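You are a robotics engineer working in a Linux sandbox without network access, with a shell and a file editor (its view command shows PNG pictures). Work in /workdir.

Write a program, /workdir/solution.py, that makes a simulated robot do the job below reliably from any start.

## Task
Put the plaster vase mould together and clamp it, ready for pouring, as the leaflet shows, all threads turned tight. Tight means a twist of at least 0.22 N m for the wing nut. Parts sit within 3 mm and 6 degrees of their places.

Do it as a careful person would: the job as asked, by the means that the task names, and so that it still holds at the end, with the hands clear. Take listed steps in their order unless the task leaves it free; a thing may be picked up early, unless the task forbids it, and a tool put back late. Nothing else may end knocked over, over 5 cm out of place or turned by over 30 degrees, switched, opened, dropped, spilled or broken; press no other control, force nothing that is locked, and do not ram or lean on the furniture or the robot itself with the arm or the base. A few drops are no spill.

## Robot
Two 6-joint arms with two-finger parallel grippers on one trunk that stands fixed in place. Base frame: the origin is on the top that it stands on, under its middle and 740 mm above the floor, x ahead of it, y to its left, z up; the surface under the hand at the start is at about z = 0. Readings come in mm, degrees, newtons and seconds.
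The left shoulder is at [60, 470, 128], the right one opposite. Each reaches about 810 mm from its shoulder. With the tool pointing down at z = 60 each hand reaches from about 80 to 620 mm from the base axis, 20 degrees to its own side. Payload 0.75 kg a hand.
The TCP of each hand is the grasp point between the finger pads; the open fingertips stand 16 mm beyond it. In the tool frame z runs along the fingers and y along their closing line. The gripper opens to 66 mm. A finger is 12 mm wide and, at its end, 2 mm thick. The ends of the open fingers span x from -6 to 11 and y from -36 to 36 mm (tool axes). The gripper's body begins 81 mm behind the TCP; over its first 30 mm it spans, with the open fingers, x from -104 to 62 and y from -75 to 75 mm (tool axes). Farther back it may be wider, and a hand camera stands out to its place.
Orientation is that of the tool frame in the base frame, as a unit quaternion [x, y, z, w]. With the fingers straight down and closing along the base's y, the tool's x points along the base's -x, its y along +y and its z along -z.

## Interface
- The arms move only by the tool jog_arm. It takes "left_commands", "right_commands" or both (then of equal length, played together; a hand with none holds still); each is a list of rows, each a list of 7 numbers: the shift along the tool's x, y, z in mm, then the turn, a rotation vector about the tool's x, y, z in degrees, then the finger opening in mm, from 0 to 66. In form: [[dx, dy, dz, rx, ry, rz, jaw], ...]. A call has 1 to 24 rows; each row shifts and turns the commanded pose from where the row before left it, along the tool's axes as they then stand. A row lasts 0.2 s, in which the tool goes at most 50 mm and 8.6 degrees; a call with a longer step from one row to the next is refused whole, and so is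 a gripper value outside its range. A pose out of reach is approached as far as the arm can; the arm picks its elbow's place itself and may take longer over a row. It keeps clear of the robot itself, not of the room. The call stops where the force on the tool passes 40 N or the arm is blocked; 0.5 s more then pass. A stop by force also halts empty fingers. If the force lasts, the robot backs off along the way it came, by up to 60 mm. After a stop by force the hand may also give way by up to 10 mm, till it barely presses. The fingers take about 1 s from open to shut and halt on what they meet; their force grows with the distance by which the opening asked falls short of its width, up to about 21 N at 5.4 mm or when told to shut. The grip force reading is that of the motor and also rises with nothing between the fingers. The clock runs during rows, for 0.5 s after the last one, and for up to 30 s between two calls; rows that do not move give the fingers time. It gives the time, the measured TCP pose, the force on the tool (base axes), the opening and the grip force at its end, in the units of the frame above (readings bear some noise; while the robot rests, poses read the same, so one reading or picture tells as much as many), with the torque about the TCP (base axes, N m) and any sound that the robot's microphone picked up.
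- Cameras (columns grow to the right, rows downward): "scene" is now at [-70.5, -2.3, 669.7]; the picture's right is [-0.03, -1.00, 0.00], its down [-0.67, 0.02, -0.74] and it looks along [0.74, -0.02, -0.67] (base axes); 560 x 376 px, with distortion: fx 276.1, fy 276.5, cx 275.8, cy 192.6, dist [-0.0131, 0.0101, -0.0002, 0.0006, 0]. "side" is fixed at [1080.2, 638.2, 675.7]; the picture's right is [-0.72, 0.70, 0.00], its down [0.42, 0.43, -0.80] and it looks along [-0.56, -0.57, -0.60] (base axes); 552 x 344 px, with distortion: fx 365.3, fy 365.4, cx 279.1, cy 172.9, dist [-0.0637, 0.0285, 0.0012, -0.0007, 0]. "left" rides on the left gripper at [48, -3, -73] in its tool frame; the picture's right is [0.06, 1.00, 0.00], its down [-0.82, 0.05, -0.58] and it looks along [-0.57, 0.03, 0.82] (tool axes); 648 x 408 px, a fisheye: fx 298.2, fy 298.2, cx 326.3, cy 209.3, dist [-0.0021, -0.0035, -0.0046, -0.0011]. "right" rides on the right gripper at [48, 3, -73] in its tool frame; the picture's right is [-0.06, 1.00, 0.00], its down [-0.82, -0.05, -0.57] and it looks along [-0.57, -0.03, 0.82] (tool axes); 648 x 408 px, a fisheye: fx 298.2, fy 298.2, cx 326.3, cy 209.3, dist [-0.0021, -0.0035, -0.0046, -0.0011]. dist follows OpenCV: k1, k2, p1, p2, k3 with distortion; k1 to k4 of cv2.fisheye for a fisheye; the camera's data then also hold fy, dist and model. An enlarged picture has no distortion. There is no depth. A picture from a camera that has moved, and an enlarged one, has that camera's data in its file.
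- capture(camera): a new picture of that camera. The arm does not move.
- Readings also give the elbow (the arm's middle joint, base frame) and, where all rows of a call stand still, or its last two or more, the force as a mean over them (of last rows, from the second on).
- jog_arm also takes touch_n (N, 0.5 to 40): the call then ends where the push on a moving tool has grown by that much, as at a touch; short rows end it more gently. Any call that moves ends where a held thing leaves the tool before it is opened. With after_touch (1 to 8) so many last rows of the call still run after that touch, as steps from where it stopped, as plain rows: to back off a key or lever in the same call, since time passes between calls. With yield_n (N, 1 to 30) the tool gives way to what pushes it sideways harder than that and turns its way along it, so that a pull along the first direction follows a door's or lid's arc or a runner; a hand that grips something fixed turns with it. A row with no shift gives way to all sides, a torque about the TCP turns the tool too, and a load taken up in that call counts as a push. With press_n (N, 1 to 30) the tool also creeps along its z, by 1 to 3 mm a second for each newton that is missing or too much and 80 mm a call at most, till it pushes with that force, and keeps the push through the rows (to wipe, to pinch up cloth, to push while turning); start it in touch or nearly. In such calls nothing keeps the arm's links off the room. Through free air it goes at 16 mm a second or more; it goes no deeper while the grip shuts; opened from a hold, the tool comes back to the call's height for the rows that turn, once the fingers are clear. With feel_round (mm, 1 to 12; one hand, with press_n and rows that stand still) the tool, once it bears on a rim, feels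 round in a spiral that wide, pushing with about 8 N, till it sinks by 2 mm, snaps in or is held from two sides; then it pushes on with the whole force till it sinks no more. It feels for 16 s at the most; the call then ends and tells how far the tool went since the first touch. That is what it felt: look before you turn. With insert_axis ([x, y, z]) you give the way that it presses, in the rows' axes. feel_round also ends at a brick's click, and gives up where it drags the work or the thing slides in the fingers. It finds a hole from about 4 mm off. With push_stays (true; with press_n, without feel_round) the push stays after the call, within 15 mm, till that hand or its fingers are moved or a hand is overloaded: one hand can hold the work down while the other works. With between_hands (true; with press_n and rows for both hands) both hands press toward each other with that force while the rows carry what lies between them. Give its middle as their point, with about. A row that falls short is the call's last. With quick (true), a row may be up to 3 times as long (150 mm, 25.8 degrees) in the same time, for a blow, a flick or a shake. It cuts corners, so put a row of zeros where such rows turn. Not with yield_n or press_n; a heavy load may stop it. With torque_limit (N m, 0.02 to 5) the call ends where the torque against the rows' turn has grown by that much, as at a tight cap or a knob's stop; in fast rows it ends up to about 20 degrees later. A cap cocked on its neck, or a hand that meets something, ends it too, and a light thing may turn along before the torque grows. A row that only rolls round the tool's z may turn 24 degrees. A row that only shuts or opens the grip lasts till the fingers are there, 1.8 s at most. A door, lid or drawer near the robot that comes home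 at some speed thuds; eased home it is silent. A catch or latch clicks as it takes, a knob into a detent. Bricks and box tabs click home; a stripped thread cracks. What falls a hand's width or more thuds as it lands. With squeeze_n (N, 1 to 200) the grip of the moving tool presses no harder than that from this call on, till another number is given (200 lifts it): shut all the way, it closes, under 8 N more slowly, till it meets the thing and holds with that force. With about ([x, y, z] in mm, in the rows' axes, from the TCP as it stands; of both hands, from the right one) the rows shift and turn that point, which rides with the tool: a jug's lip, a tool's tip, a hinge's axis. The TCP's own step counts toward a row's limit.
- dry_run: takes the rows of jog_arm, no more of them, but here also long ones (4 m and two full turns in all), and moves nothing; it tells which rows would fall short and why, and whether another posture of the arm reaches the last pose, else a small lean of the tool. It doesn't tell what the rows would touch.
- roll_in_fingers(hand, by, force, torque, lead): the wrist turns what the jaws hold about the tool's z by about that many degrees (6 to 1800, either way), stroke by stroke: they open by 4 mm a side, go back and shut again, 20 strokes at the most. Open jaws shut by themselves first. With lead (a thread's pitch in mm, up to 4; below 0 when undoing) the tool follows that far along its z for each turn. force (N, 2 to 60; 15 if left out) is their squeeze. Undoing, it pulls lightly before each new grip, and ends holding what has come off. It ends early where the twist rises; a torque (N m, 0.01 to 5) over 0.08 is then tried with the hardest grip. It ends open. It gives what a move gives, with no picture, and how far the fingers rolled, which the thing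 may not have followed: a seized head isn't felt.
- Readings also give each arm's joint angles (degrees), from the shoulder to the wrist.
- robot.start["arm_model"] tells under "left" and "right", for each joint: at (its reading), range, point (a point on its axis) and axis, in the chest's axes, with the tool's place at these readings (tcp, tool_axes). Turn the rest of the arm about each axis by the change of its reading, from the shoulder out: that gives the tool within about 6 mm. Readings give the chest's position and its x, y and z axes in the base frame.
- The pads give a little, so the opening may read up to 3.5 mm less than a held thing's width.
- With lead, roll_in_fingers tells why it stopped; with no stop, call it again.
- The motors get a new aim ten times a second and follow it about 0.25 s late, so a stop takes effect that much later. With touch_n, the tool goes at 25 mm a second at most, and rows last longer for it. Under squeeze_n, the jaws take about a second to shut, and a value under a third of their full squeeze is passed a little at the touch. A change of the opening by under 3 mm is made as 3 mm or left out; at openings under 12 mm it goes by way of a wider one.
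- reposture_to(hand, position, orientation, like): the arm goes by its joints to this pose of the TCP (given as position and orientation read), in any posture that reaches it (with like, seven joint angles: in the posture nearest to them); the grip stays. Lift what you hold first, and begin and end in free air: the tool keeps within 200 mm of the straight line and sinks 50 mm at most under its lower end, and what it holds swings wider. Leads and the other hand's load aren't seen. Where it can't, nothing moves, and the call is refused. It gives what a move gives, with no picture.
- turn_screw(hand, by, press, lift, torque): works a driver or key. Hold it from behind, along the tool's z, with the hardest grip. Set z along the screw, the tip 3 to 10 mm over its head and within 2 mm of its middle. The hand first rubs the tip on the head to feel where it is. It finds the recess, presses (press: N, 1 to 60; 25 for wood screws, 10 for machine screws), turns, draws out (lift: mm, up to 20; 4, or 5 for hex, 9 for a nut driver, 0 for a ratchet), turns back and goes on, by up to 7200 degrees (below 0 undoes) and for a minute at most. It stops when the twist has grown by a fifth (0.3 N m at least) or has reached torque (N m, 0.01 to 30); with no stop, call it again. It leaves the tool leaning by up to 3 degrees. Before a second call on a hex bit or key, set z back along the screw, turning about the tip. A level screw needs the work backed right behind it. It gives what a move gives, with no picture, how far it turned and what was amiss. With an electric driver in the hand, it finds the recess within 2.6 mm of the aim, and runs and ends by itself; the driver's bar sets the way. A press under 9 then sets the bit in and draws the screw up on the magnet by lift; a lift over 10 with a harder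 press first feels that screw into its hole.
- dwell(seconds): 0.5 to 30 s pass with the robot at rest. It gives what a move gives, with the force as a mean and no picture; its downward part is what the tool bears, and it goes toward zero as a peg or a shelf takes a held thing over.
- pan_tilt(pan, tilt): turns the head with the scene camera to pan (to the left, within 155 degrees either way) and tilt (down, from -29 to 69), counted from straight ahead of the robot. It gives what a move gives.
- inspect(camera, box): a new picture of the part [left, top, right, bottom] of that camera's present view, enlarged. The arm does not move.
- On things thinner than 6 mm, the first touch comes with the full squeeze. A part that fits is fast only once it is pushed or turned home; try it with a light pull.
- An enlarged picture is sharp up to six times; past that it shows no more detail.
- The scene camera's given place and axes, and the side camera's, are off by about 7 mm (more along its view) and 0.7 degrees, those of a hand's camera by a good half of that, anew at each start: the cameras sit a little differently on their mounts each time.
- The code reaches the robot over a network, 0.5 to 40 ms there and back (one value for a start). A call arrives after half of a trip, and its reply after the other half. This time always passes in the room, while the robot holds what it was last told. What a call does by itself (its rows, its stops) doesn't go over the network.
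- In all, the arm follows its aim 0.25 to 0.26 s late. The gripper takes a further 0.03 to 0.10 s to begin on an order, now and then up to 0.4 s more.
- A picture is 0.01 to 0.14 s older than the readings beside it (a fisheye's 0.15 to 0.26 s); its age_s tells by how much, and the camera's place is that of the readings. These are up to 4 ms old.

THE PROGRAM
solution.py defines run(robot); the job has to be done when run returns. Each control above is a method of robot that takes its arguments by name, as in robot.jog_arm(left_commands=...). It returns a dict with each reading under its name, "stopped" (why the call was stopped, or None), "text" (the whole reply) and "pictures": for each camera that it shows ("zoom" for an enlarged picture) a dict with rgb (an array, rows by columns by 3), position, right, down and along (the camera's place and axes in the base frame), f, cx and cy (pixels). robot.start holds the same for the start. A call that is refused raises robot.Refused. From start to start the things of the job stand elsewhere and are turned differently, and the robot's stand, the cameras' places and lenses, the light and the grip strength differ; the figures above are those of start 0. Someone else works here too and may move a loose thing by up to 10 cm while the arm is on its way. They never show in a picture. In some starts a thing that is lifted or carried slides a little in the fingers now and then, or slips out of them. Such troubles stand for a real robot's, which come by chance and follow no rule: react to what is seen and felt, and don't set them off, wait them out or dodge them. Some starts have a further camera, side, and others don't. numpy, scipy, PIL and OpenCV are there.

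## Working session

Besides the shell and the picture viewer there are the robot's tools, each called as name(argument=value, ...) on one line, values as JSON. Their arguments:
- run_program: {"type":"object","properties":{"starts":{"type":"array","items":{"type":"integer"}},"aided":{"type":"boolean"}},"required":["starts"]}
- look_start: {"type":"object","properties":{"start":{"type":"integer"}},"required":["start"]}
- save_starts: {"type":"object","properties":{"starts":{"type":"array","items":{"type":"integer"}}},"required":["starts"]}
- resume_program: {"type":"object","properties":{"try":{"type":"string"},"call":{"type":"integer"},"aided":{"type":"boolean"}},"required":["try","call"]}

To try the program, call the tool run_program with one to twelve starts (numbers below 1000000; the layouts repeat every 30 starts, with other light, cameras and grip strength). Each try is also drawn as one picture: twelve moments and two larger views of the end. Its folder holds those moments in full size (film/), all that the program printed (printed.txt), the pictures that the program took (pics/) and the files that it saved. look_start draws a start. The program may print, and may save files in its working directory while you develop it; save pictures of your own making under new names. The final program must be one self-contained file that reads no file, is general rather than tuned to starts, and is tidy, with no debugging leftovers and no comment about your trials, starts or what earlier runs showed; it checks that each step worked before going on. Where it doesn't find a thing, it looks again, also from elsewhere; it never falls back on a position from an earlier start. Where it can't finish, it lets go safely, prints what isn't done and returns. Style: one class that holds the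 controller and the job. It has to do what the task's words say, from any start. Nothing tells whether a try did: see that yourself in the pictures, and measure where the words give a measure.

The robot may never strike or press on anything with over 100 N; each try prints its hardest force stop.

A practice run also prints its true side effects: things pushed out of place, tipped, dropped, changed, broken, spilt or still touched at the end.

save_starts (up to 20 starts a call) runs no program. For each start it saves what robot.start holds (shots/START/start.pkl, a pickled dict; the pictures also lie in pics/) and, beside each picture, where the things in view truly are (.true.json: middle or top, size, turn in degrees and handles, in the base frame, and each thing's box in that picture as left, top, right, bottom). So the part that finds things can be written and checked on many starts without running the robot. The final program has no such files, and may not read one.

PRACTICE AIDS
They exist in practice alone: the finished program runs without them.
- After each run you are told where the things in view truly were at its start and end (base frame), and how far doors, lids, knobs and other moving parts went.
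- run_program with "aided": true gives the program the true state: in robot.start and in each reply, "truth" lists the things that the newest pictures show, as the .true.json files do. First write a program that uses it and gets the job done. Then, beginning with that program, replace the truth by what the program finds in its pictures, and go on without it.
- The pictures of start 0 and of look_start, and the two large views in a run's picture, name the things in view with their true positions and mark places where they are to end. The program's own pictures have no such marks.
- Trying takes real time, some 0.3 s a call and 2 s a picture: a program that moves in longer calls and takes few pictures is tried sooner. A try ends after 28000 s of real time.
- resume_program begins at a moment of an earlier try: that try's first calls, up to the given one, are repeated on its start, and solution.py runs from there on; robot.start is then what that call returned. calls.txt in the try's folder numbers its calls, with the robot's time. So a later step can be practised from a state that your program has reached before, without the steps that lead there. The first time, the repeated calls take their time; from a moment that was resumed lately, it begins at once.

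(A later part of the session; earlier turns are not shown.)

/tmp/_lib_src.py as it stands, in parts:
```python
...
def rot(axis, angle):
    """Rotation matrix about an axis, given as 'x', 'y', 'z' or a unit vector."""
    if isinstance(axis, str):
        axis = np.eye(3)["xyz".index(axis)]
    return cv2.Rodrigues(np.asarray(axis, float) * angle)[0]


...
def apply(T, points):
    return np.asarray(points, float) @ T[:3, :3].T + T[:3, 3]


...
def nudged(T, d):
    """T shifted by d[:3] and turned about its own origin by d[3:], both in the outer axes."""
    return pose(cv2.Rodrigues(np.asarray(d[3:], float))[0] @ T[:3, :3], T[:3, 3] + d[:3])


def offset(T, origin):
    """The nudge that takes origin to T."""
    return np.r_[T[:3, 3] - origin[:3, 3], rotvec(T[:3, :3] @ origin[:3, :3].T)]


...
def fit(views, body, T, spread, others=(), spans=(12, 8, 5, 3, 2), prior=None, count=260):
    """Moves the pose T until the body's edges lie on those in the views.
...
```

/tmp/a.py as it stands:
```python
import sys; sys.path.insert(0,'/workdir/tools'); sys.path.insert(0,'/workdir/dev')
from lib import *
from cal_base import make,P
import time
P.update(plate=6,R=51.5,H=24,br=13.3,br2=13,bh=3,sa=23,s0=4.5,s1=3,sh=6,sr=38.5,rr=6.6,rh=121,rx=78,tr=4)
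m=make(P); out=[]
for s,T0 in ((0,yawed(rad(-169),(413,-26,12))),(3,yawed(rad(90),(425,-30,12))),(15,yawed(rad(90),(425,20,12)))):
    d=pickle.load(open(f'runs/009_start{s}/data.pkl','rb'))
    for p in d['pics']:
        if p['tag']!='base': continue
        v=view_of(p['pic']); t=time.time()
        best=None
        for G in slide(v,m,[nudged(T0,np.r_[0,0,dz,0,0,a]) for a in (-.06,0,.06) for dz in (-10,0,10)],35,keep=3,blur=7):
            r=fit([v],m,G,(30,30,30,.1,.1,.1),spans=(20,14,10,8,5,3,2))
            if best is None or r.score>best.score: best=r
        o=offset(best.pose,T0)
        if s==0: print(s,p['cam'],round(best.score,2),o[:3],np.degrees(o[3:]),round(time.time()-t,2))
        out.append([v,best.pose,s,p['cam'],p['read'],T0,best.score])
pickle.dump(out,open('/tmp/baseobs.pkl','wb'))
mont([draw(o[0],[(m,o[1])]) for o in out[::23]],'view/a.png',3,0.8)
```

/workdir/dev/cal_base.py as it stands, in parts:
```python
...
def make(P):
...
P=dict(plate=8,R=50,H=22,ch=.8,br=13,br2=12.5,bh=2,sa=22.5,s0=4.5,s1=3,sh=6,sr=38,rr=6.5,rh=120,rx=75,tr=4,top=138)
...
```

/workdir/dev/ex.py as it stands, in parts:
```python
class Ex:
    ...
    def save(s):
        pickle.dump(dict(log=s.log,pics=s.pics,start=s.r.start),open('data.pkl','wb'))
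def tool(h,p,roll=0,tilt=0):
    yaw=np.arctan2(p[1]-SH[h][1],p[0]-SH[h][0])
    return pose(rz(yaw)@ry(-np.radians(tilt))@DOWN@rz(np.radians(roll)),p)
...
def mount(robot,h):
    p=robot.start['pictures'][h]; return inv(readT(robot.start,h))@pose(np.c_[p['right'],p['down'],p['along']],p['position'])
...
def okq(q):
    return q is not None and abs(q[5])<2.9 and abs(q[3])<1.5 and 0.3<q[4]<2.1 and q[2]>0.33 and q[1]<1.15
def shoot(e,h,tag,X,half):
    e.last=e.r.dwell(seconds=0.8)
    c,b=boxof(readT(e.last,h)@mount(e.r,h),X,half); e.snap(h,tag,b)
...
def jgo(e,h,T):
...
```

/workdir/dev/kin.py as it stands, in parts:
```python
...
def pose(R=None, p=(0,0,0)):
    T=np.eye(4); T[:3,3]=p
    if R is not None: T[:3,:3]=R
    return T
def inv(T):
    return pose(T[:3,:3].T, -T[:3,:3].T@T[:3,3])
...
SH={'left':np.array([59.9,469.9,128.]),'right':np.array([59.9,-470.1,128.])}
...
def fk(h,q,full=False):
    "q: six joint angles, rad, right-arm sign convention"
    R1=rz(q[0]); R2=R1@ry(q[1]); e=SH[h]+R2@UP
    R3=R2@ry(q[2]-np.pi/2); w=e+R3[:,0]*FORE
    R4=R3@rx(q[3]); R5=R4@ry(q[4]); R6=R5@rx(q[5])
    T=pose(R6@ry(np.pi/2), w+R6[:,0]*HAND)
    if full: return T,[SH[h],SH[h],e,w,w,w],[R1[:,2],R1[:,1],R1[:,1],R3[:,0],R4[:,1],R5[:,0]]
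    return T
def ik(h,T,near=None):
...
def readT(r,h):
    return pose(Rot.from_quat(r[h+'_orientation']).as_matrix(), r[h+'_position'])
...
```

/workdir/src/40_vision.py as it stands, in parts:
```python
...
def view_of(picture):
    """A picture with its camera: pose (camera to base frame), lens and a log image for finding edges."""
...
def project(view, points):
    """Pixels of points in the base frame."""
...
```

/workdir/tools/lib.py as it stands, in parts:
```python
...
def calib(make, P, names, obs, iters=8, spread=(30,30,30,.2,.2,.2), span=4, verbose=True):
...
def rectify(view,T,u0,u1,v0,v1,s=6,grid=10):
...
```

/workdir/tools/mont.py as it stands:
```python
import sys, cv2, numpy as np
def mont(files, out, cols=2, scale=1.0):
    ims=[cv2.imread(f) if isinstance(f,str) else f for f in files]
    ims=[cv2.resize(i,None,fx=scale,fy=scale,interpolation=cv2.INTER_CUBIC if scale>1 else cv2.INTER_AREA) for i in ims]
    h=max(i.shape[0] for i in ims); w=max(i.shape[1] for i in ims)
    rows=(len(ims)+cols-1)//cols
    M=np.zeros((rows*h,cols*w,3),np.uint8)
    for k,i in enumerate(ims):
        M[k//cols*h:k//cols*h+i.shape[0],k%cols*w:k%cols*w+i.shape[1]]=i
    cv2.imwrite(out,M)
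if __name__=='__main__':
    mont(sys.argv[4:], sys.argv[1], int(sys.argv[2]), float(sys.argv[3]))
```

View /workdir/view/a.png

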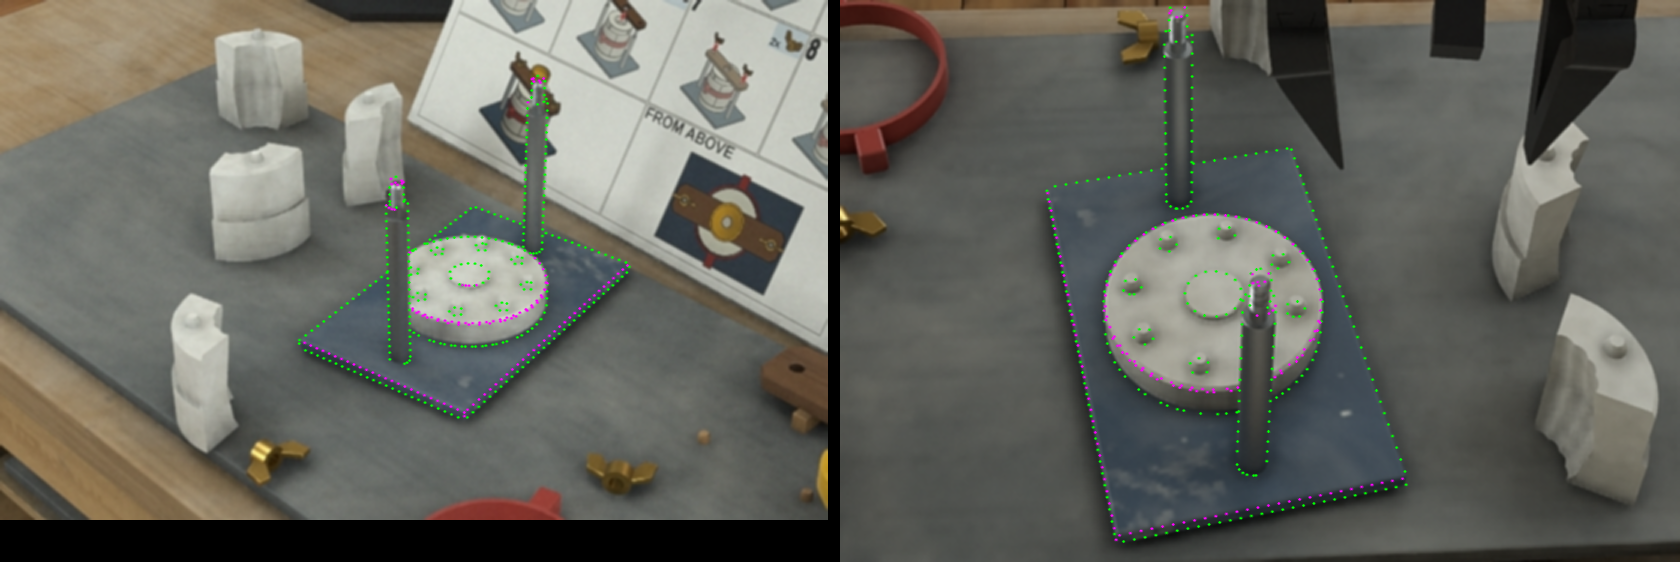

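```bash
cd /workdir; sed -i "s/out.append(\[v,best.pose/out.append([p['pic'],best.pose/; s/draw(o\[0\],/draw(view_of(o[0]),/" /tmp/a.py; python3 /tmp/a.py
```

```text
0 right 0.68 [16.29 12.85 -2.88] [ 0.44 -4.73  1.62] 0.35
0 right 0.71 [15.33 12.85 -3.44] [ 0.21 -4.31  2.29] 0.33
0 right 0.68 [ 8.    8.94 -7.89] [-0.   -4.64  2.53] 0.31
0 right 0.64 [ 6.62  9.53 -0.42] [-0.91 -4.92  2.78] 0.31
0 right 0.63 [16.29 16.51 -9.28] [ 0.64 -3.83  1.25] 0.31
0 right 0.67 [12.57 18.19  5.36] [-0.05 -4.64  3.24] 0.32
0 right 0.67 [11.94 19.38 -0.53] [ 1.26 -4.25  2.4 ] 0.33
0 right 0.59 [11.51 11.02 -3.47] [-0.22 -4.75  2.26] 0.33
0 right 0.61 [ 6.48 12.57 -4.11] [ 0.43 -5.16  2.73] 0.31
0 right 0.52 [ 8.8   6.47 -4.73] [-1.21 -5.35  2.24] 0.31
0 right 0.71 [11.7  20.51 -0.62] [ 1.19 -4.12  2.61] 0.3
0 right 0.58 [ 7.09 12.76 -2.79] [ 0.03 -4.25  3.05] 0.3
0 right 0.61 [10.76  7.67 -8.98] [-0.4  -4.71  2.32] 0.3
0 right 0.68 [13.6  12.28 -5.18] [ 0.16 -4.68  2.25] 0.3
0 right 0.66 [ 8.61 20.58 -2.36] [ 1.38 -3.92  2.57] 0.3
0 right 0.69 [11.11 12.52 -2.47] [-0.08 -4.78  2.65] 0.31
0 right 0.62 [14.39 11.8  -6.4 ] [-0.02 -4.58  2.16] 0.29
0 right 0.71 [11.09 15.96 -1.56] [ 0.43 -4.22  2.65] 0.32
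0 right 0.68 [ 7.61 13.86 -5.61] [ 0.61 -4.32  2.43] 0.29
0 right 0.63 [12.63 14.49  1.95] [-0.2  -4.44  2.75] 0.3
0 right 0.65 [10.41 20.39 -5.05] [ 1.35 -4.03  1.09] 0.3
0 right 0.68 [ 9.18 16.54  0.01] [ 1.18 -3.56  2.69] 0.3
0 left 0.76 [5.05 5.13 3.22] [ 1.46 -1.08 -0.87] 0.3
0 left 0.76 [5.27 3.44 5.91] [ 1.54 -1.77 -0.88] 0.32
0 left 0.71 [4.36 2.69 4.37] [ 1.17 -1.79 -1.31] 0.3
0 left 0.68 [3.6  1.09 6.65] [ 1.5  -1.29 -1.23] 0.29
0 left 0.72 [2.75 0.52 5.57] [ 1.49 -1.71 -1.43] 0.29
0 left 0.66 [1.27 1.67 1.77] [ 1.04 -1.95 -1.27] 0.29
0 left 0.64 [4.59 1.91 2.85] [ 0.52 -1.67 -1.01] 0.29
0 left 0.64 [2.94 3.22 2.04] [ 1.26 -1.59 -1.28] 0.3
0 left 0.61 [3.56 1.51 2.4 ] [ 0.44 -1.43 -1.17] 0.3
0 left 0.66 [3.29 1.52 2.97] [ 0.9  -1.69 -1.33] 0.31
0 left 0.68 [1.   3.21 0.7 ] [ 1.01 -1.42 -1.54] 0.3
0 left 0.66 [3.08 3.24 2.35] [ 1.21 -1.45 -0.96] 0.3
0 left 0.6 [-1.47  3.24 -2.34] [ 1.   -1.39 -1.67] 0.28
0 left 0.64 [ 0.39  4.63 -0.3 ] [ 1.09 -1.37 -1.51] 0.29
0 left 0.68 [0.54 3.93 0.2 ] [ 1.06 -1.34 -1.54] 0.29
0 left 0.65 [-0.22  4.36 -2.64] [ 1.02 -0.75 -0.68] 0.3
0 left 0.64 [1.37 3.8  1.44] [ 1.06 -1.13 -1.4 ] 0.3
0 left 0.7 [0.1  2.96 0.02] [ 0.91 -1.32 -1.75] 0.3
0 left 0.7 [3.38 5.39 0.76] [ 1.1  -1.1  -1.06] 0.3
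0 left 0.71 [3.02 2.88 2.9 ] [ 1.19 -1.17 -1.61] 0.3
0 left 0.74 [2.91 4.79 1.24] [ 1.16 -1.05 -1.14] 0.29
0 left 0.69 [-0.23  5.97 -3.28] [ 1.18 -0.69 -1.26] 0.3
```

View /workdir/view/a.png

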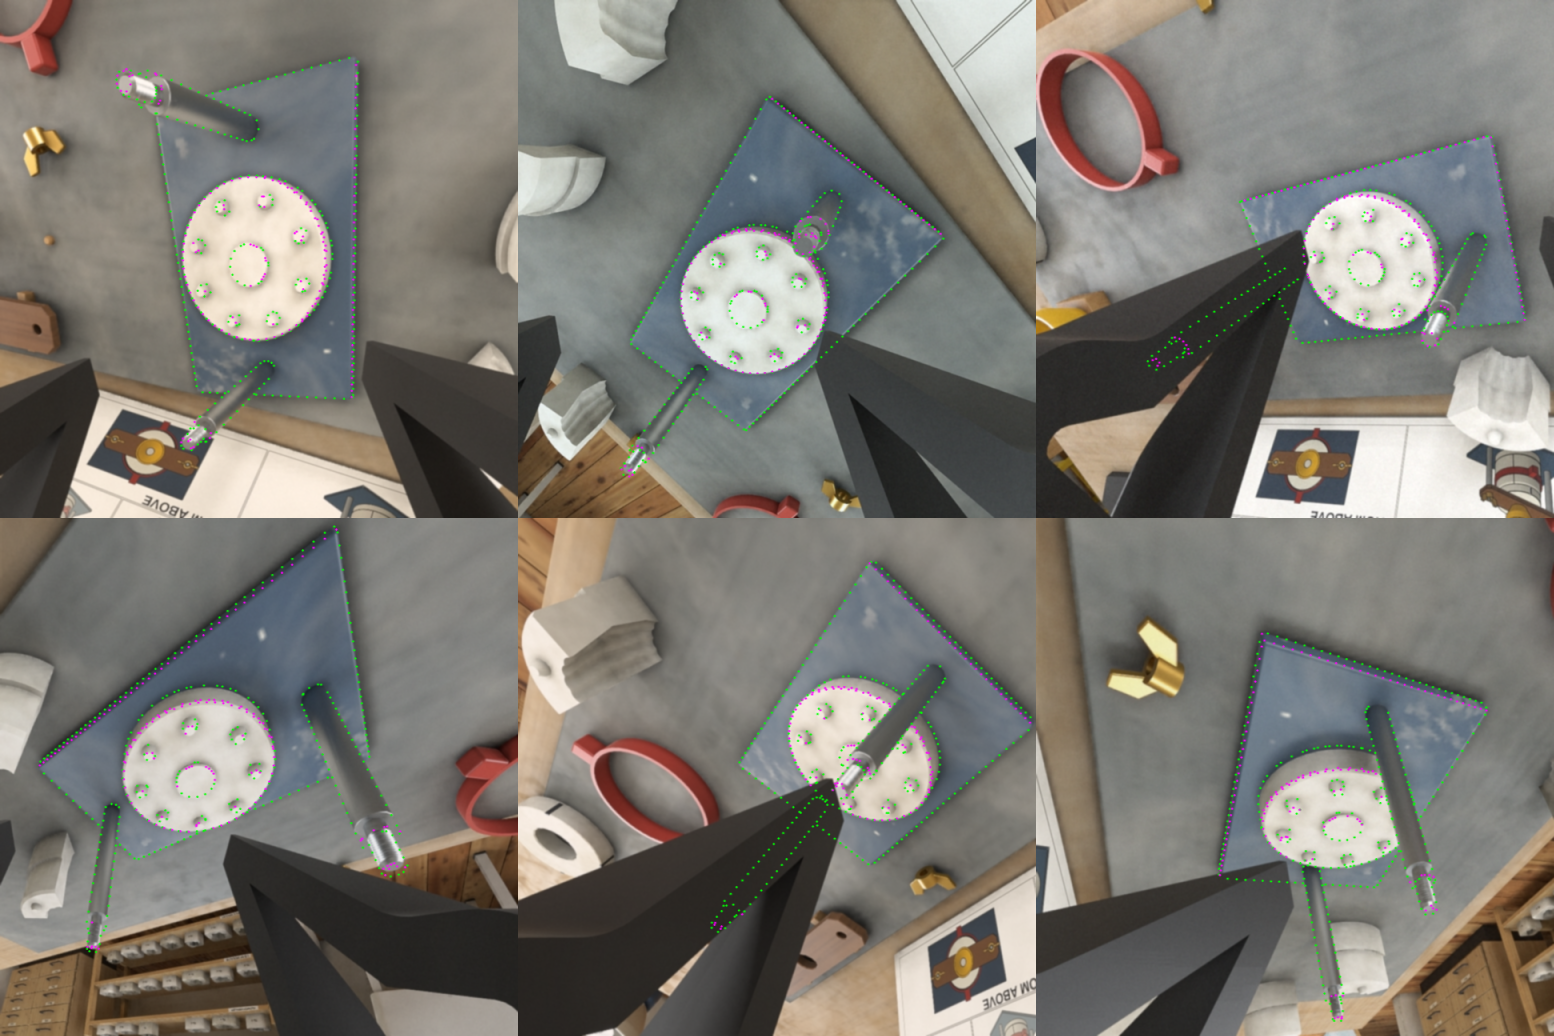

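```bash
cd /workdir; cat > /tmp/b.py <<'E'
import sys; sys.path.insert(0,'/workdir/tools'); sys.path.insert(0,'/workdir/dev')
from lib import *
from cal_base import make,P
P.update(plate=7,R=51.5,H=24,br=13.3,br2=13,bh=3,sa=23,s0=4.5,s1=3,sh=6,sr=38.5,rr=6.6,rh=121,rx=78,tr=4)
out=pickle.load(open('/tmp/baseobs.pkl','rb'))
obs=[[view_of(o[0]),o[1]] for o in out[::3]]
calib(make,P,[n for n in P if n not in('ch',)],obs,span=4,iters=5,verbose=False)
calib(make,P,[n for n in P if n not in('ch',)],obs,span=3,iters=6)
v,T=obs[0]
mont([rectify(obs[i][0],obs[i][1]@pose(None,(0,0,P['H']+P['sh'])),-55,55,-55,55,6) for i in (0,9)]+[rectify(obs[i][0],obs[i][1]@pose(rot('x',np.pi/2),(0,0,0)),-110,110,0,145,3) for i in (23,38)],'view/a.png',2)
del obs
m=make(P)
for o in out:
    r=fit([view_of(o[0])],m,o[1],(30,30,30,.1,.1,.1),spans=(4,3,2,2),count=600); o[1]=r.pose; o[6]=r.score
pickle.dump(out,open('/tmp/baseobs.pkl','wb'))
E
python3 /tmp/b.py; cat > /tmp/c.py <<'E'
import sys; sys.path.insert(0,'/workdir/tools'); sys.path.insert(0,'/workdir/dev')
from lib import *
import kin
from scipy.optimize import least_squares
out=pickle.load(open('/tmp/baseobs.pkl','rb'))
def cam(p): 
    u,_,v=np.linalg.svd(np.c_[p['right'],p['down'],p['along']]); return pose(u@v,p['position'])
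for s in (0,3,15):
  st=pickle.load(open(f'shots/{s}/start.pkl','rb'))
  for h in ('right','left'):
    O=[o for o in out if o[2]==s and o[3]==h]
    Ms=[inv(kin.readT(o[4],h))@cam(o[0]) for o in O]; M=nudged(Ms[0],np.mean([offset(m,Ms[0]) for m in Ms],0))
    Q=[kin.ik(h,cam(o[0])@inv(M)) for o in O]
    def feats(q):
        T,Pt,A=kin.fk(h,q,True)
        m=[(1.0,(Pt[1]+Pt[2])/2,2),(1.0,(Pt[2]+Pt[3])/2,4),(1.0,T[:3,3]-110*T[:3,2],6)]
        return np.array([sum(w*np.cross(c-Pt[j],[0,0,-1.])@A[j] for w,c,n in m if j<n) for j in range(6)])/1000
    F=[feats(q) for q in Q]
    for mode in ('off','off+flex','off+flex+basetilt'):
        def res(x):
            R=[]
            for o,q,f in zip(O,Q,F):
                dq=x[:6].copy()
                if 'flex' in mode: dq+=x[12:18]*f
                T=kin.fk(h,q+np.radians(dq))
                if 'basetilt' in mode: T=pose(None,kin.SH[h])@nudged(np.eye(4),np.r_[x[18:21],np.radians(x[21:24])])@pose(None,-kin.SH[h])@T
                C=T@nudged(M,np.r_[x[6:9],np.radians(x[9:12])])
                d=offset(C@inv(cam(o[0]))@o[1]@pose(None,(0,0,50)),o[5]@pose(None,(0,0,50))); R.append(np.r_[d[:3],np.degrees(d[3:])*3])
            return np.r_[np.ravel(R),x[:6]/3,x[6:9]/4,x[9:12]/.4,x[12:18]/10,x[18:21]/3,x[21:]/1]
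        r=least_squares(res,np.zeros(24),loss='soft_l1'); R=r.fun[:6*len(O)].reshape(-1,6)
        print(s,h,mode,'rms',np.sqrt((R**2).mean(0))/[1,1,1,3,3,3],'dq',r.x[:6],'cam',r.x[6:12], r.x[12:18] if 'flex' in mode else '', r.x[18:] if 'tilt' in mode else '')
E
python3 /tmp/c.py
```

```text
{'plate': 5.82, 'R': 51.32, 'H': 24.4, 'br': 11.52, 'br2': 13.67, 'bh': 2.51, 'sa': 22.99, 's0': 5.08, 's1': 3.01, 'sh': 6.48, 'sr': 39.09, 'rr': 6.66, 'rh': 120.23, 'rx': 78.13, 'tr': 3.91, 'top': 136.14} [0.74 0.66 0.74 0.55 0.65 0.7  0.7  0.71 0.76 0.72 0.67 0.72 0.71 0.76 0.77 0.67 0.71 0.66 0.74 0.78 0.77 0.72 0.71 0.72 0.7  0.75 0.78 0.74 0.64 0.67 0.74 0.74 0.7  0.77 0.74 0.74 0.73 0.7  0.72
 0.73 0.68 0.74 0.75 0.74]
0 right off rms [1.23 1.01 1.33 0.41 0.22 0.18] dq [-1.7   1.25 -1.89  2.34  4.17  1.18] cam [ 3.43 -0.76 -6.46 -0.19 -0.23  0.03]  
0 right off+flex rms [1.26 0.96 1.24 0.41 0.19 0.18] dq [-1.72  2.17 -2.06  2.36  4.37  1.18] cam [ 3.53 -0.17 -7.01 -0.07 -0.27  0.02] [ 0.   -0.82 -0.25  0.92 -1.78  0.  ] 
0 right off+flex+basetilt rms [1.22 1.05 1.02 0.14 0.1  0.08] dq [-0.47  0.32 -1.35  2.06  3.99  2.22] cam [ 2.47  0.52 -6.58 -0.16  0.    0.03] [ 0.   -0.01  0.52  2.05  0.04 -0.  ] [ 9.33 -4.36 -1.07  0.17  0.56 -0.05]
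0 left off rms [0.3  0.51 0.41 0.12 0.15 0.05] dq [ 0.64 -0.45  0.81 -1.65 -0.45 -0.75] cam [ 0.    0.89  3.4   0.26  0.14 -0.02]  
0 left off+flex rms [0.25 0.45 0.36 0.1  0.15 0.06] dq [ 0.66 -0.6   1.52 -1.69 -0.49 -0.73] cam [-0.06  0.9   3.99  0.25  0.15 -0.02] [ 0.    0.05 -1.38  3.43  2.01  0.  ] 
0 left off+flex+basetilt rms [0.22 0.2  0.31 0.07 0.14 0.04] dq [ 0.75 -0.21  0.38 -1.64 -0.35 -0.58] cam [ 0.1   1.12  1.68  0.26  0.12 -0.02] [-0.   -0.24 -0.19 -1.52 -1.3  -0.  ] [-2.71 -0.1  -1.32  0.23  0.3   0.08]
3 right off rms [0.62 1.08 0.95 0.18 0.26 0.11] dq [ 1.29 -0.4   0.67 -1.92 -2.04  2.1 ] cam [ 9.16  1.64 -8.46  0.17  0.16  0.02]  
3 right off+flex rms [0.48 1.08 0.23 0.14 0.18 0.11] dq [ 1.26 -1.64  0.28 -1.88 -1.95  2.03] cam [ 8.57  0.88 -5.14  0.04  0.27  0.02] [-0.    0.94  1.04 10.88  5.53  0.  ] 
3 right off+flex+basetilt rms [0.35 0.48 0.2  0.08 0.17 0.06] dq [ 0.67 -0.89 -0.94 -1.86 -1.98  1.6 ] cam [ 9.2   0.41 -7.63  0.03  0.1   0.02] [-0.    0.31  1.84  3.31  0.72  0.  ] [-6.34  0.59  0.23 -0.56  0.47  0.07]
3 left off rms [0.64 0.41 0.51 0.23 0.8  0.17] dq [-1.75  0.33  0.2   4.6  -1.06  0.6 ] cam [-4.1   1.78 -0.45  0.15  0.07 -0.  ]  
3 left off+flex rms [0.64 0.35 0.46 0.22 0.8  0.17] dq [-1.75  0.41  0.28  4.6  -1.05  0.59] cam [-4.01  1.74 -0.15  0.15  0.07 -0.  ] [ 0.   -0.08 -0.35 -0.74  2.57  0.  ] 
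3 left off+flex+basetilt rms [0.48 0.21 0.43 0.2  0.79 0.14] dq [-1.25 -0.31  0.9   4.36 -0.99  0.86] cam [-3.56  1.98 -1.3   0.18 -0.02  0.  ] [ 0.   -0.11 -1.37 -0.87  0.74  0.  ] [-1.48 -2.61 -1.44  0.65  0.19 -0.13]
15 right off rms [0.74 0.65 0.9  0.12 0.15 0.06] dq [-0.41 -0.81  1.19  2.12 -1.61 -2.27] cam [ 8.04  2.99 -2.27  0.75 -0.06 -0.05]  
15 right off+flex rms [0.56 0.52 0.34 0.12 0.11 0.06] dq [-0.45 -1.92  1.44  2.14 -1.61 -2.31] cam [ 7.73  2.6  -1.21  0.74 -0.03 -0.05] [-0.    0.99 -0.11 10.08 -0.79  0.  ] 
15 right off+flex+basetilt rms [0.2  0.3  0.28 0.1  0.07 0.03] dq [-0.6  -0.86  0.06  2.27 -1.56 -2.5 ] cam [ 7.73  2.17 -3.09  0.67 -0.07 -0.05] [-0.    0.33  0.7   2.86 -2.47 -0.  ] [-3.96 -1.89  0.22 -0.42  0.2  -0.07]
15 left off rms [0.73 0.6  0.51 0.49 0.64 0.19] dq [ 1.87  0.1  -0.22 -3.63  2.04  0.94] cam [ 1.93  5.76 -1.21  0.2   0.25 -0.01]  
15 left off+flex rms [0.74 0.56 0.43 0.48 0.64 0.18] dq [ 1.85  0.28 -1.17 -3.62  2.16  0.93] cam [ 1.95  5.8  -1.48  0.2   0.23 -0.01] [ 0.   -0.12  1.88  0.87 -3.39  0.  ] 
15 left off+flex+basetilt rms [0.68 0.23 0.44 0.4  0.57 0.07] dq [ 0.92 -0.46 -0.93 -3.37  2.27  0.22] cam [ 1.39  4.42 -1.13  0.03  0.29 -0.02] [-0.    0.18  1.8   0.57 -1.25  0.  ] [ 6.84  3.72 -1.16 -0.12  0.34  0.1 ]
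```

View /workdir/view/a.png

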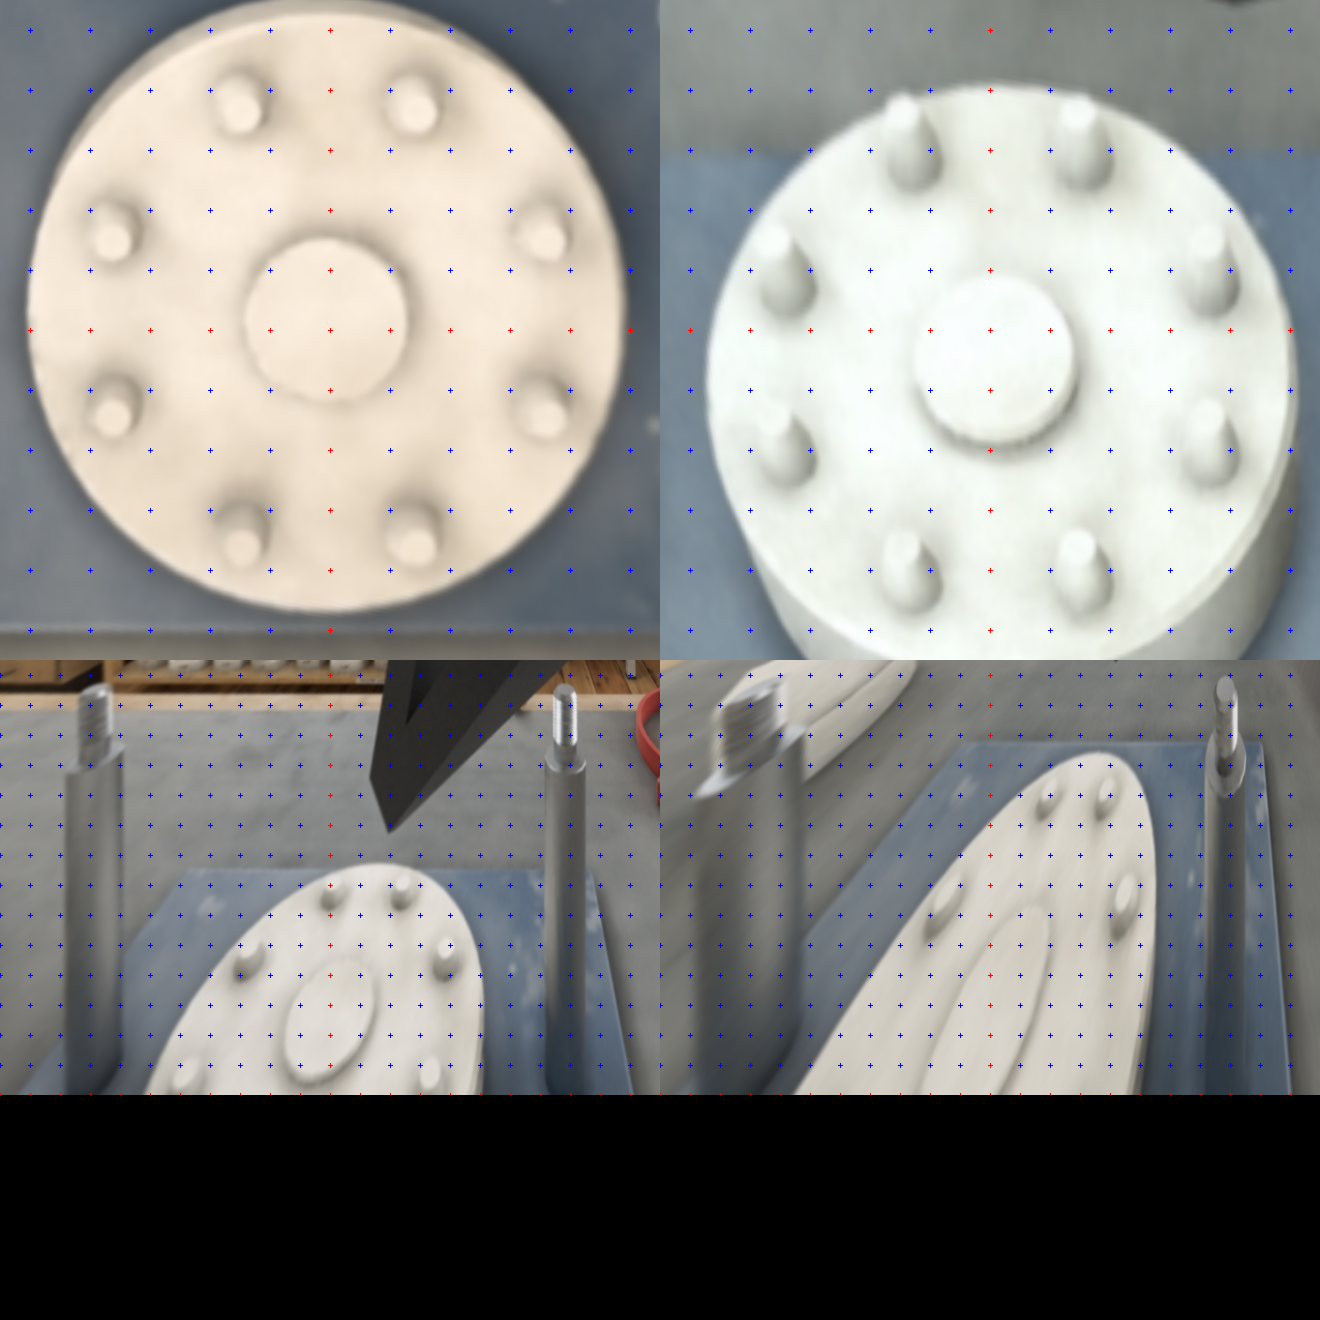

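```bash
cd /workdir; cat > /tmp/a.py <<'E'
import sys; sys.path.insert(0,'/workdir/tools'); sys.path.insert(0,'/workdir/dev')
from lib import *
import kin
ims=[]
for s,h in ((0,'left'),(3,'right')):
    d=pickle.load(open(f'runs/009_start{s}/data.pkl','rb'))
    for p in d['pics']:
        if p['tag'] in('fing66','fing20','fing0') and p['cam']==h:
            v=view_of(p['pic']); T=kin.readT(p['read'],h); o=p['read'][h+'_opening']
            im=np.clip(255*(p['pic']['rgb'][...,::-1]/255.)**.6,0,255).astype(np.uint8).copy()
            for sg in (-1,1):
                for x,z in ((-6,16),(6,16),(0,0),(-6,0),(6,0),(0,-20),(0,-40)):
                    cv2.circle(im,tuple(project(v,apply(T,[x,sg*o/2,z])).astype(int)),3,(0,0,255),-1)
            ims.append(im); print(o,p['pic']['f'],p['pic']['cx'],p['pic']['cy'])
mont(ims,'view/a.png',3,0.85)
E
python3 /tmp/a.py
```

```text
66.0 600.5 327.5 280.5
20.0 600.5 327.5 280.5
0.0 600.5 327.5 280.5
66.0 600.5 327.5 280.5
20.0 600.5 327.5 280.5
0.0 600.5 327.5 280.5
```

View /workdir/view/a.png

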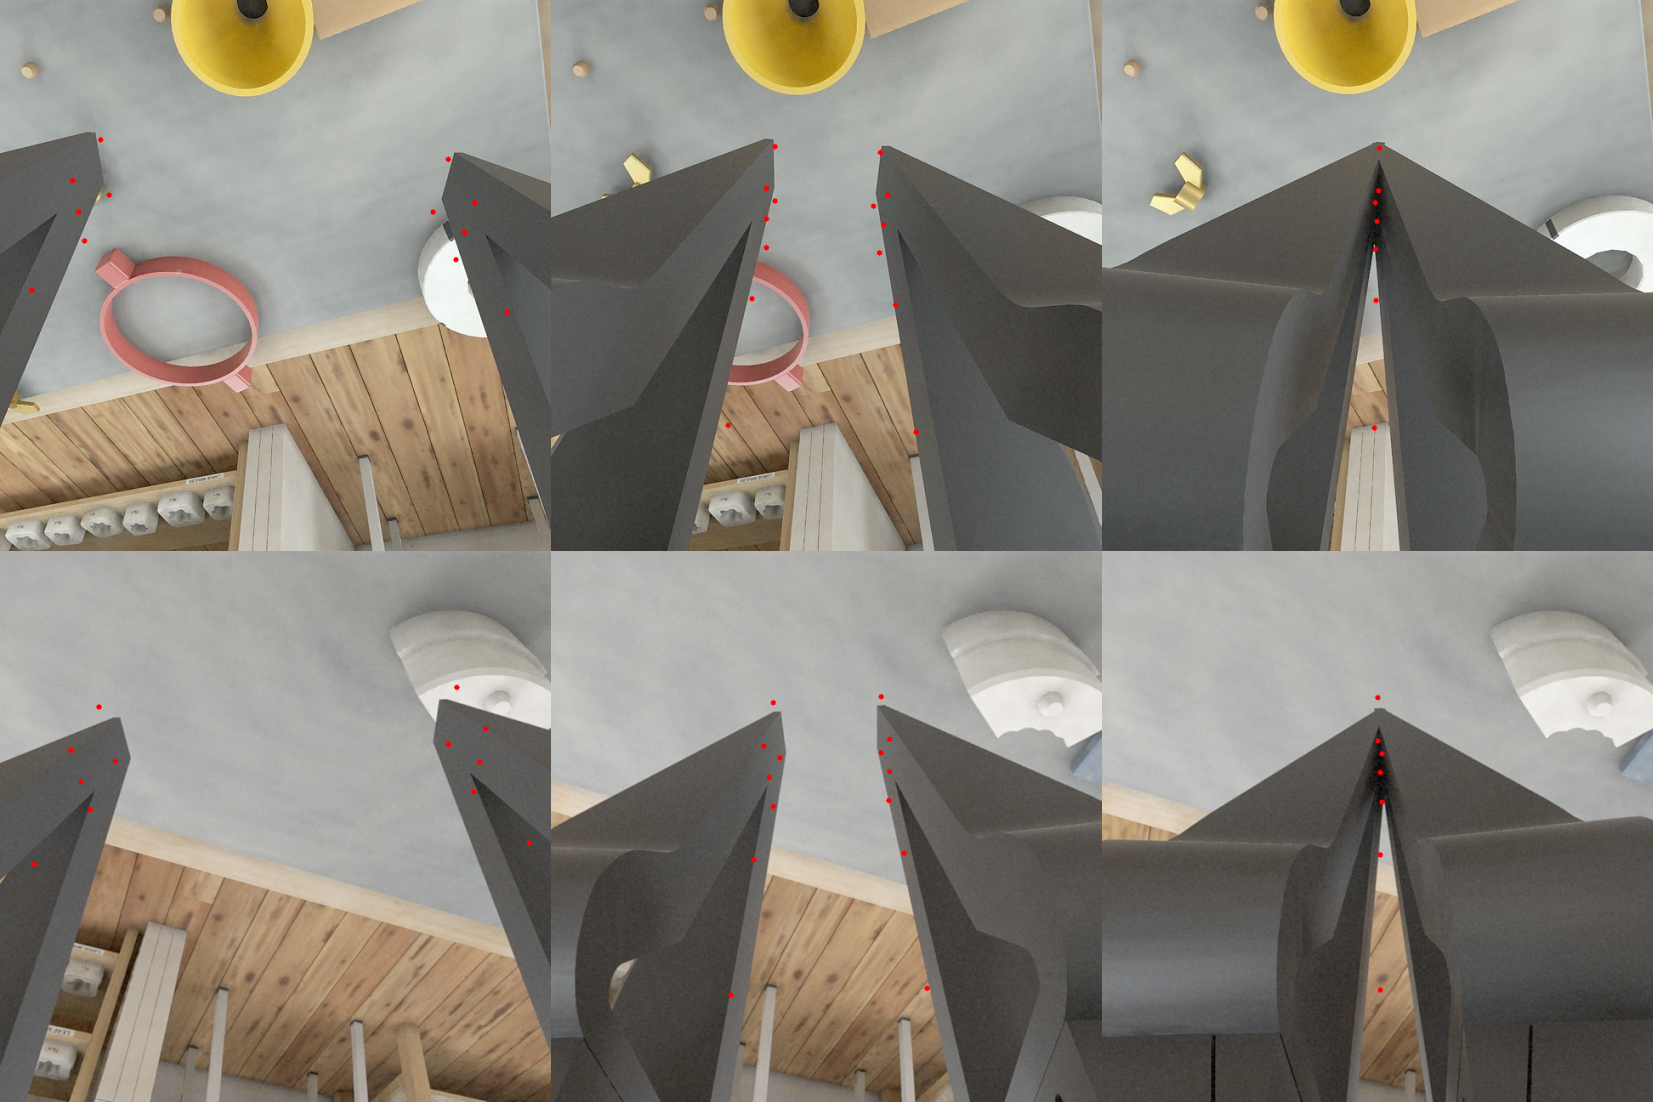

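```bash
cd /workdir; cat dev/kin.py dev/ex.py > solution.py; cat >> solution.py <<'E'
def run(robot):
    e=Ex(robot)
    th=robot.start['truth']; th=th['things'] if isinstance(th,dict) else th
    def aim(h,X,az,el,r,flip=False):
        d=np.array([np.cos(az)*np.cos(el),np.sin(az)*np.cos(el),-np.sin(el)]); right=np.cross(d,[0,0,1]); right/=np.linalg.norm(right)
        if not flip: right=-right
        return pose(np.c_[right,np.cross(d,right),d],X-d*r)@inv(mount(robot,h))
    def free(T):
        P=np.array([[0,36,16],[0,-36,16],[0,55,-30],[0,-55,-30],[70,25,-70],[70,-25,-70],[62,75,-81],[62,-75,-81],[-104,40,-81],[-104,-40,-81]])@T[:3,:3].T+T[:3,3]
        for t in th:
            if 'board' in t['name']: continue
            for p in P:
                if 'leaflet' in t['name']:
                    if abs(p[1]-t['centre'][1])<240 and p[0]<290-p[2]*.5: return False
                elif np.hypot(*(p[:2]-t['centre'][:2]))<max(t['size'][:2])/2+15 and p[2]<t['foot_top_z'][1]+15: return False
        return P[:,2].min()>35
    def views(h,name,X,half,r,n=4):
        X=np.array(X,float); c=[]
        for az in np.radians(np.arange(0,360,30)):
            for el in (15,25,35,45):
                T=aim(h,X,az,np.radians(el),r); U=T.copy(); U[2,3]=max(U[2,3],170)
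                if okq(ik(h,T)) and okq(ik(h,U)) and free(T): c.append((T,U)); break
        print(name,len(c))
        for T,U in [c[i] for i in np.linspace(0,len(c)-1,min(n,len(c))).astype(int)]:
            jgo(e,h,U); jgo(e,h,T); shoot(e,h,name,X,half); jgo(e,h,U)
    try:
        get=lambda n:[t for t in th if t['name'].endswith(n)]
        jgo(e,'left',tool('left',[380,330,260])); jgo(e,'right',tool('right',[400,-330,240]))
        S=sorted(get('side'),key=lambda t:t['centre'][1]+(-500 if t['tilt'] else 0))
        views('right','side',S[0]['centre'],55,185,7)
        jgo(e,'right',tool('right',[400,-330,240]))
        for k,t in enumerate(get('nut')): views('left',f'nut{k}',t['centre'],26,150,4)
        for n,half in (('hoop',75),('collar',55),('funnel',42),('yoke',100)): views('left',n,get(n)[0]['centre'],half,185,3)
        jgo(e,'left',tool('left',[400,300,260]))
        X=np.array([430,-120,260.]); jgo(e,'left',aim('left',X+[0,0,15],np.radians(-100),np.radians(5),215))
        for ro in (-150,-105,-60,-15,30,75,120):
            jgo(e,'right',tool('right',X,ro)); shoot(e,'left','grip',X+[0,0,40],100)
    finally:
        e.save()
E
```

```text
(no output)
```

run_program(starts=[3,9], aided=true)

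```text
start 3: the program crashed; ended at 254 s after 133 calls; force stops 0; side effects: none; picture: runs/010_start3/film.png
truly, at the start (base frame, mm): mould base middle [425.0, -30.0, 81.0], turned 90.0 degrees; plaster mould side middle [438.0, -204.0, 50.0], turned -167.0 degrees; plaster mould side middle [313.0, -107.0, 50.0], turned 158.0 degrees; plaster mould side middle [324.0, -207.0, 50.0], turned 54.0 degrees; plaster mould side middle [395.0, -422.0, 50.0], turned -99.0 degrees; mould hoop middle [575.0, 173.0, 20.0], turned 138.0 degrees; plaster mould collar middle [526.0, 371.0, 21.0], turned 24.0 degrees; wooden yoke middle [330.0, 240.0, 29.0], turned 90.0 degrees; slip funnel middle [415.0, 315.0, 41.0], turned 90.0 degrees; wing nut middle [627.0, 26.0, 10.0], turned -65.0 degrees; wing nut middle [405.0, 225.0, 23.0], turned 90.0 degrees; vase mould leaflet middle [164.0, -4.0, 133.0], turned 89.0 degrees; mould ware board middle [455.0, -30.0, 16.0], turned 90.0 degrees
truly, at the end (base frame, mm): mould base middle [425.0, -30.0, 81.0], turned 90.0 degrees; plaster mould side middle [438.0, -204.0, 50.0], turned -167.0 degrees; plaster mould side middle [313.0, -107.0, 50.0], turned 158.0 degrees; plaster mould side middle [324.0, -207.0, 50.0], turned 54.0 degrees; plaster mould side middle [395.0, -422.0, 50.0], turned -99.0 degrees; mould hoop middle [575.0, 173.0, 20.0], turned 138.0 degrees; plaster mould collar middle [526.0, 371.0, 21.0], turned 24.0 degrees; wooden yoke middle [330.0, 240.0, 29.0], turned 90.0 degrees; slip funnel middle [415.0, 315.0, 41.0], turned 90.0 degrees; wing nut middle [627.0, 26.0, 10.0], turned -65.0 degrees; wing nut middle [405.0, 225.0, 23.0], turned 90.0 degrees; mould ware board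 middle [455.0, -30.0, 16.0], turned 90.0 degrees; vase mould leaflet middle [164.0, -4.0, 133.0], turned 89.0 degrees
side 11
nut0 0
nut1 7
hoop 4
collar 9
funnel 11
yoke 7
Traceback (most recent call last):
  File "solution.py", line 141, in run
    jgo(e,'right',tool('right',X,ro)); shoot(e,'left','grip',X+[0,0,40],100)
    ~~~^^^^^^^^^^^^^^^^^^^^^^^^^^^^^^
  File "solution.py", line 98, in jgo
    q0=ik(h,e.cmd[h]); q1=ik(h,T); A=e.cmd[h].copy(); n=int(max(np.abs(q1-q0).max()/0.09,np.linalg.norm(T[:3,3]-A[:3,3])/20))+1; rows=[]; P=A
                                                                       ~~^~~
TypeError: unsupported operand type(s) for -: 'NoneType' and 'float'

start 9: the program crashed; ended at 201 s after 110 calls; force stops 0; side effects: none; picture: runs/010_start9/film.png
truly, at the start (base frame, mm): mould base middle [427.0, -49.0, 81.0], turned 90.0 degrees; plaster mould side middle [588.0, -90.0, 50.0], turned -35.0 degrees; plaster mould side middle [481.0, -345.0, 50.0], turned 61.0 degrees; plaster mould side middle [300.0, -191.0, 50.0], turned 179.0 degrees; plaster mould side middle [226.0, -340.0, 18.0], turned -1.0 degrees; mould hoop middle [533.0, 151.0, 20.0], turned 90.0 degrees; plaster mould collar middle [549.0, 340.0, 21.0], turned 131.0 degrees; wooden yoke middle [333.0, 221.0, 29.0], turned 90.0 degrees; slip funnel middle [418.0, 296.0, 41.0], turned 90.0 degrees; wing nut middle [614.0, 48.0, 21.0], turned -50.0 degrees; wing nut middle [315.0, 60.0, 21.0], turned -161.0 degrees; vase mould leaflet middle [170.0, -30.0, 133.0], turned 90.0 degrees; mould ware board middle [457.0, -49.0, 16.0], turned 90.0 degrees
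truly, at the end (base frame, mm): mould base middle [427.0, -49.0, 81.0], turned 90.0 degrees; plaster mould side middle [588.0, -90.0, 50.0], turned -35.0 degrees; plaster mould side middle [481.0, -345.0, 50.0], turned 61.0 degrees; plaster mould side middle [300.0, -191.0, 50.0], turned 179.0 degrees; plaster mould side middle [226.0, -340.0, 18.0], turned -1.0 degrees; mould hoop middle [533.0, 151.0, 20.0], turned 90.0 degrees; plaster mould collar middle [549.0, 340.0, 21.0], turned 131.0 degrees; wooden yoke middle [333.0, 221.0, 29.0], turned 90.0 degrees; slip funnel middle [417.0, 296.0, 41.0], turned 90.0 degrees; wing nut middle [612.0, 50.0, 20.0], turned -50.0 degrees; wing nut middle [312.0, 59.0, 20.0], turned -161.0 degrees; mould ware board middle [457.0, -49.0, 16.0], turned 90.0 degrees; vase mould leaflet middle [170.0, -30.0, 133.0], turned 90.0 degrees
side 6
nut0 0
nut1 1
hoop 4
collar 8
funnel 11
yoke 6
Traceback (most recent call last):
  File "solution.py", line 141, in run
    jgo(e,'right',tool('right',X,ro)); shoot(e,'left','grip',X+[0,0,40],100)
    ~~~^^^^^^^^^^^^^^^^^^^^^^^^^^^^^^
  File "solution.py", line 98, in jgo
    q0=ik(h,e.cmd[h]); q1=ik(h,T); A=e.cmd[h].copy(); n=int(max(np.abs(q1-q0).max()/0.09,np.linalg.norm(T[:3,3]-A[:3,3])/20))+1; rows=[]; P=A
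                                                                       ~~^~~
TypeError: unsupported operand type(s) for -: 'NoneType' and 'float'
```

```bash
cd /workdir; cat runs/010_start*/printed.txt; cat > /tmp/a.py <<'E'
import sys; sys.path.insert(0,'/workdir/tools')
from lib import *
P=[p for s in (3,9) for p in pickle.load(open(f'runs/010_start{s}/data.pkl','rb'))['pics']]
print([(i,p['tag']) for i,p in enumerate(P)])
def lab(i):
    im=P[i]['pic']['rgb'][...,::-1].copy(); cv2.putText(im,str(i),(5,40),0,1.3,(0,0,255),2); return im
mont([lab(i) for i,p in enumerate(P) if p['tag'][:3] in('sid','nut')],'view/a.png',6,0.42)
E
python3 /tmp/a.py
```

```text
side 11
nut0 0
nut1 7
hoop 4
collar 9
funnel 11
yoke 7
Traceback (most recent call last):
  File "solution.py", line 141, in run
    jgo(e,'right',tool('right',X,ro)); shoot(e,'left','grip',X+[0,0,40],100)
    ~~~^^^^^^^^^^^^^^^^^^^^^^^^^^^^^^
  File "solution.py", line 98, in jgo
    q0=ik(h,e.cmd[h]); q1=ik(h,T); A=e.cmd[h].copy(); n=int(max(np.abs(q1-q0).max()/0.09,np.linalg.norm(T[:3,3]-A[:3,3])/20))+1; rows=[]; P=A
                                                                       ~~^~~
TypeError: unsupported operand type(s) for -: 'NoneType' and 'float'
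side 6
nut0 0
nut1 1
hoop 4
collar 8
funnel 11
yoke 6
Traceback (most recent call last):
  File "solution.py", line 141, in run
    jgo(e,'right',tool('right',X,ro)); shoot(e,'left','grip',X+[0,0,40],100)
    ~~~^^^^^^^^^^^^^^^^^^^^^^^^^^^^^^
  File "solution.py", line 98, in jgo
    q0=ik(h,e.cmd[h]); q1=ik(h,T); A=e.cmd[h].copy(); n=int(max(np.abs(q1-q0).max()/0.09,np.linalg.norm(T[:3,3]-A[:3,3])/20))+1; rows=[]; P=A
                                                                       ~~^~~
TypeError: unsupported operand type(s) for -: 'NoneType' and 'float'
[(0, 'side'), (1, 'side'), (2, 'side'), (3, 'side'), (4, 'side'), (5, 'side'), (6, 'side'), (7, 'nut1'), (8, 'nut1'), (9, 'nut1'), (10, 'nut1'), (11, 'hoop'), (12, 'hoop'), (13, 'hoop'), (14, 'collar'), (15, 'collar'), (16, 'collar'), (17, 'funnel'), (18, 'funnel'), (19, 'funnel'), (20, 'yoke'), (21, 'yoke'), (22, 'yoke'), (23, 'side'), (24, 'side'), (25, 'side'), (26, 'side'), (27, 'side'), (28, 'side'), (29, 'nut1'), (30, 'hoop'), (31, 'hoop'), (32, 'hoop'), (33, 'collar'), (34, 'collar'), (35, 'collar'), (36, 'funnel'), (37, 'funnel'), (38, 'funnel'), (39, 'yoke'), (40, 'yoke'), (41, 'yoke')]
```

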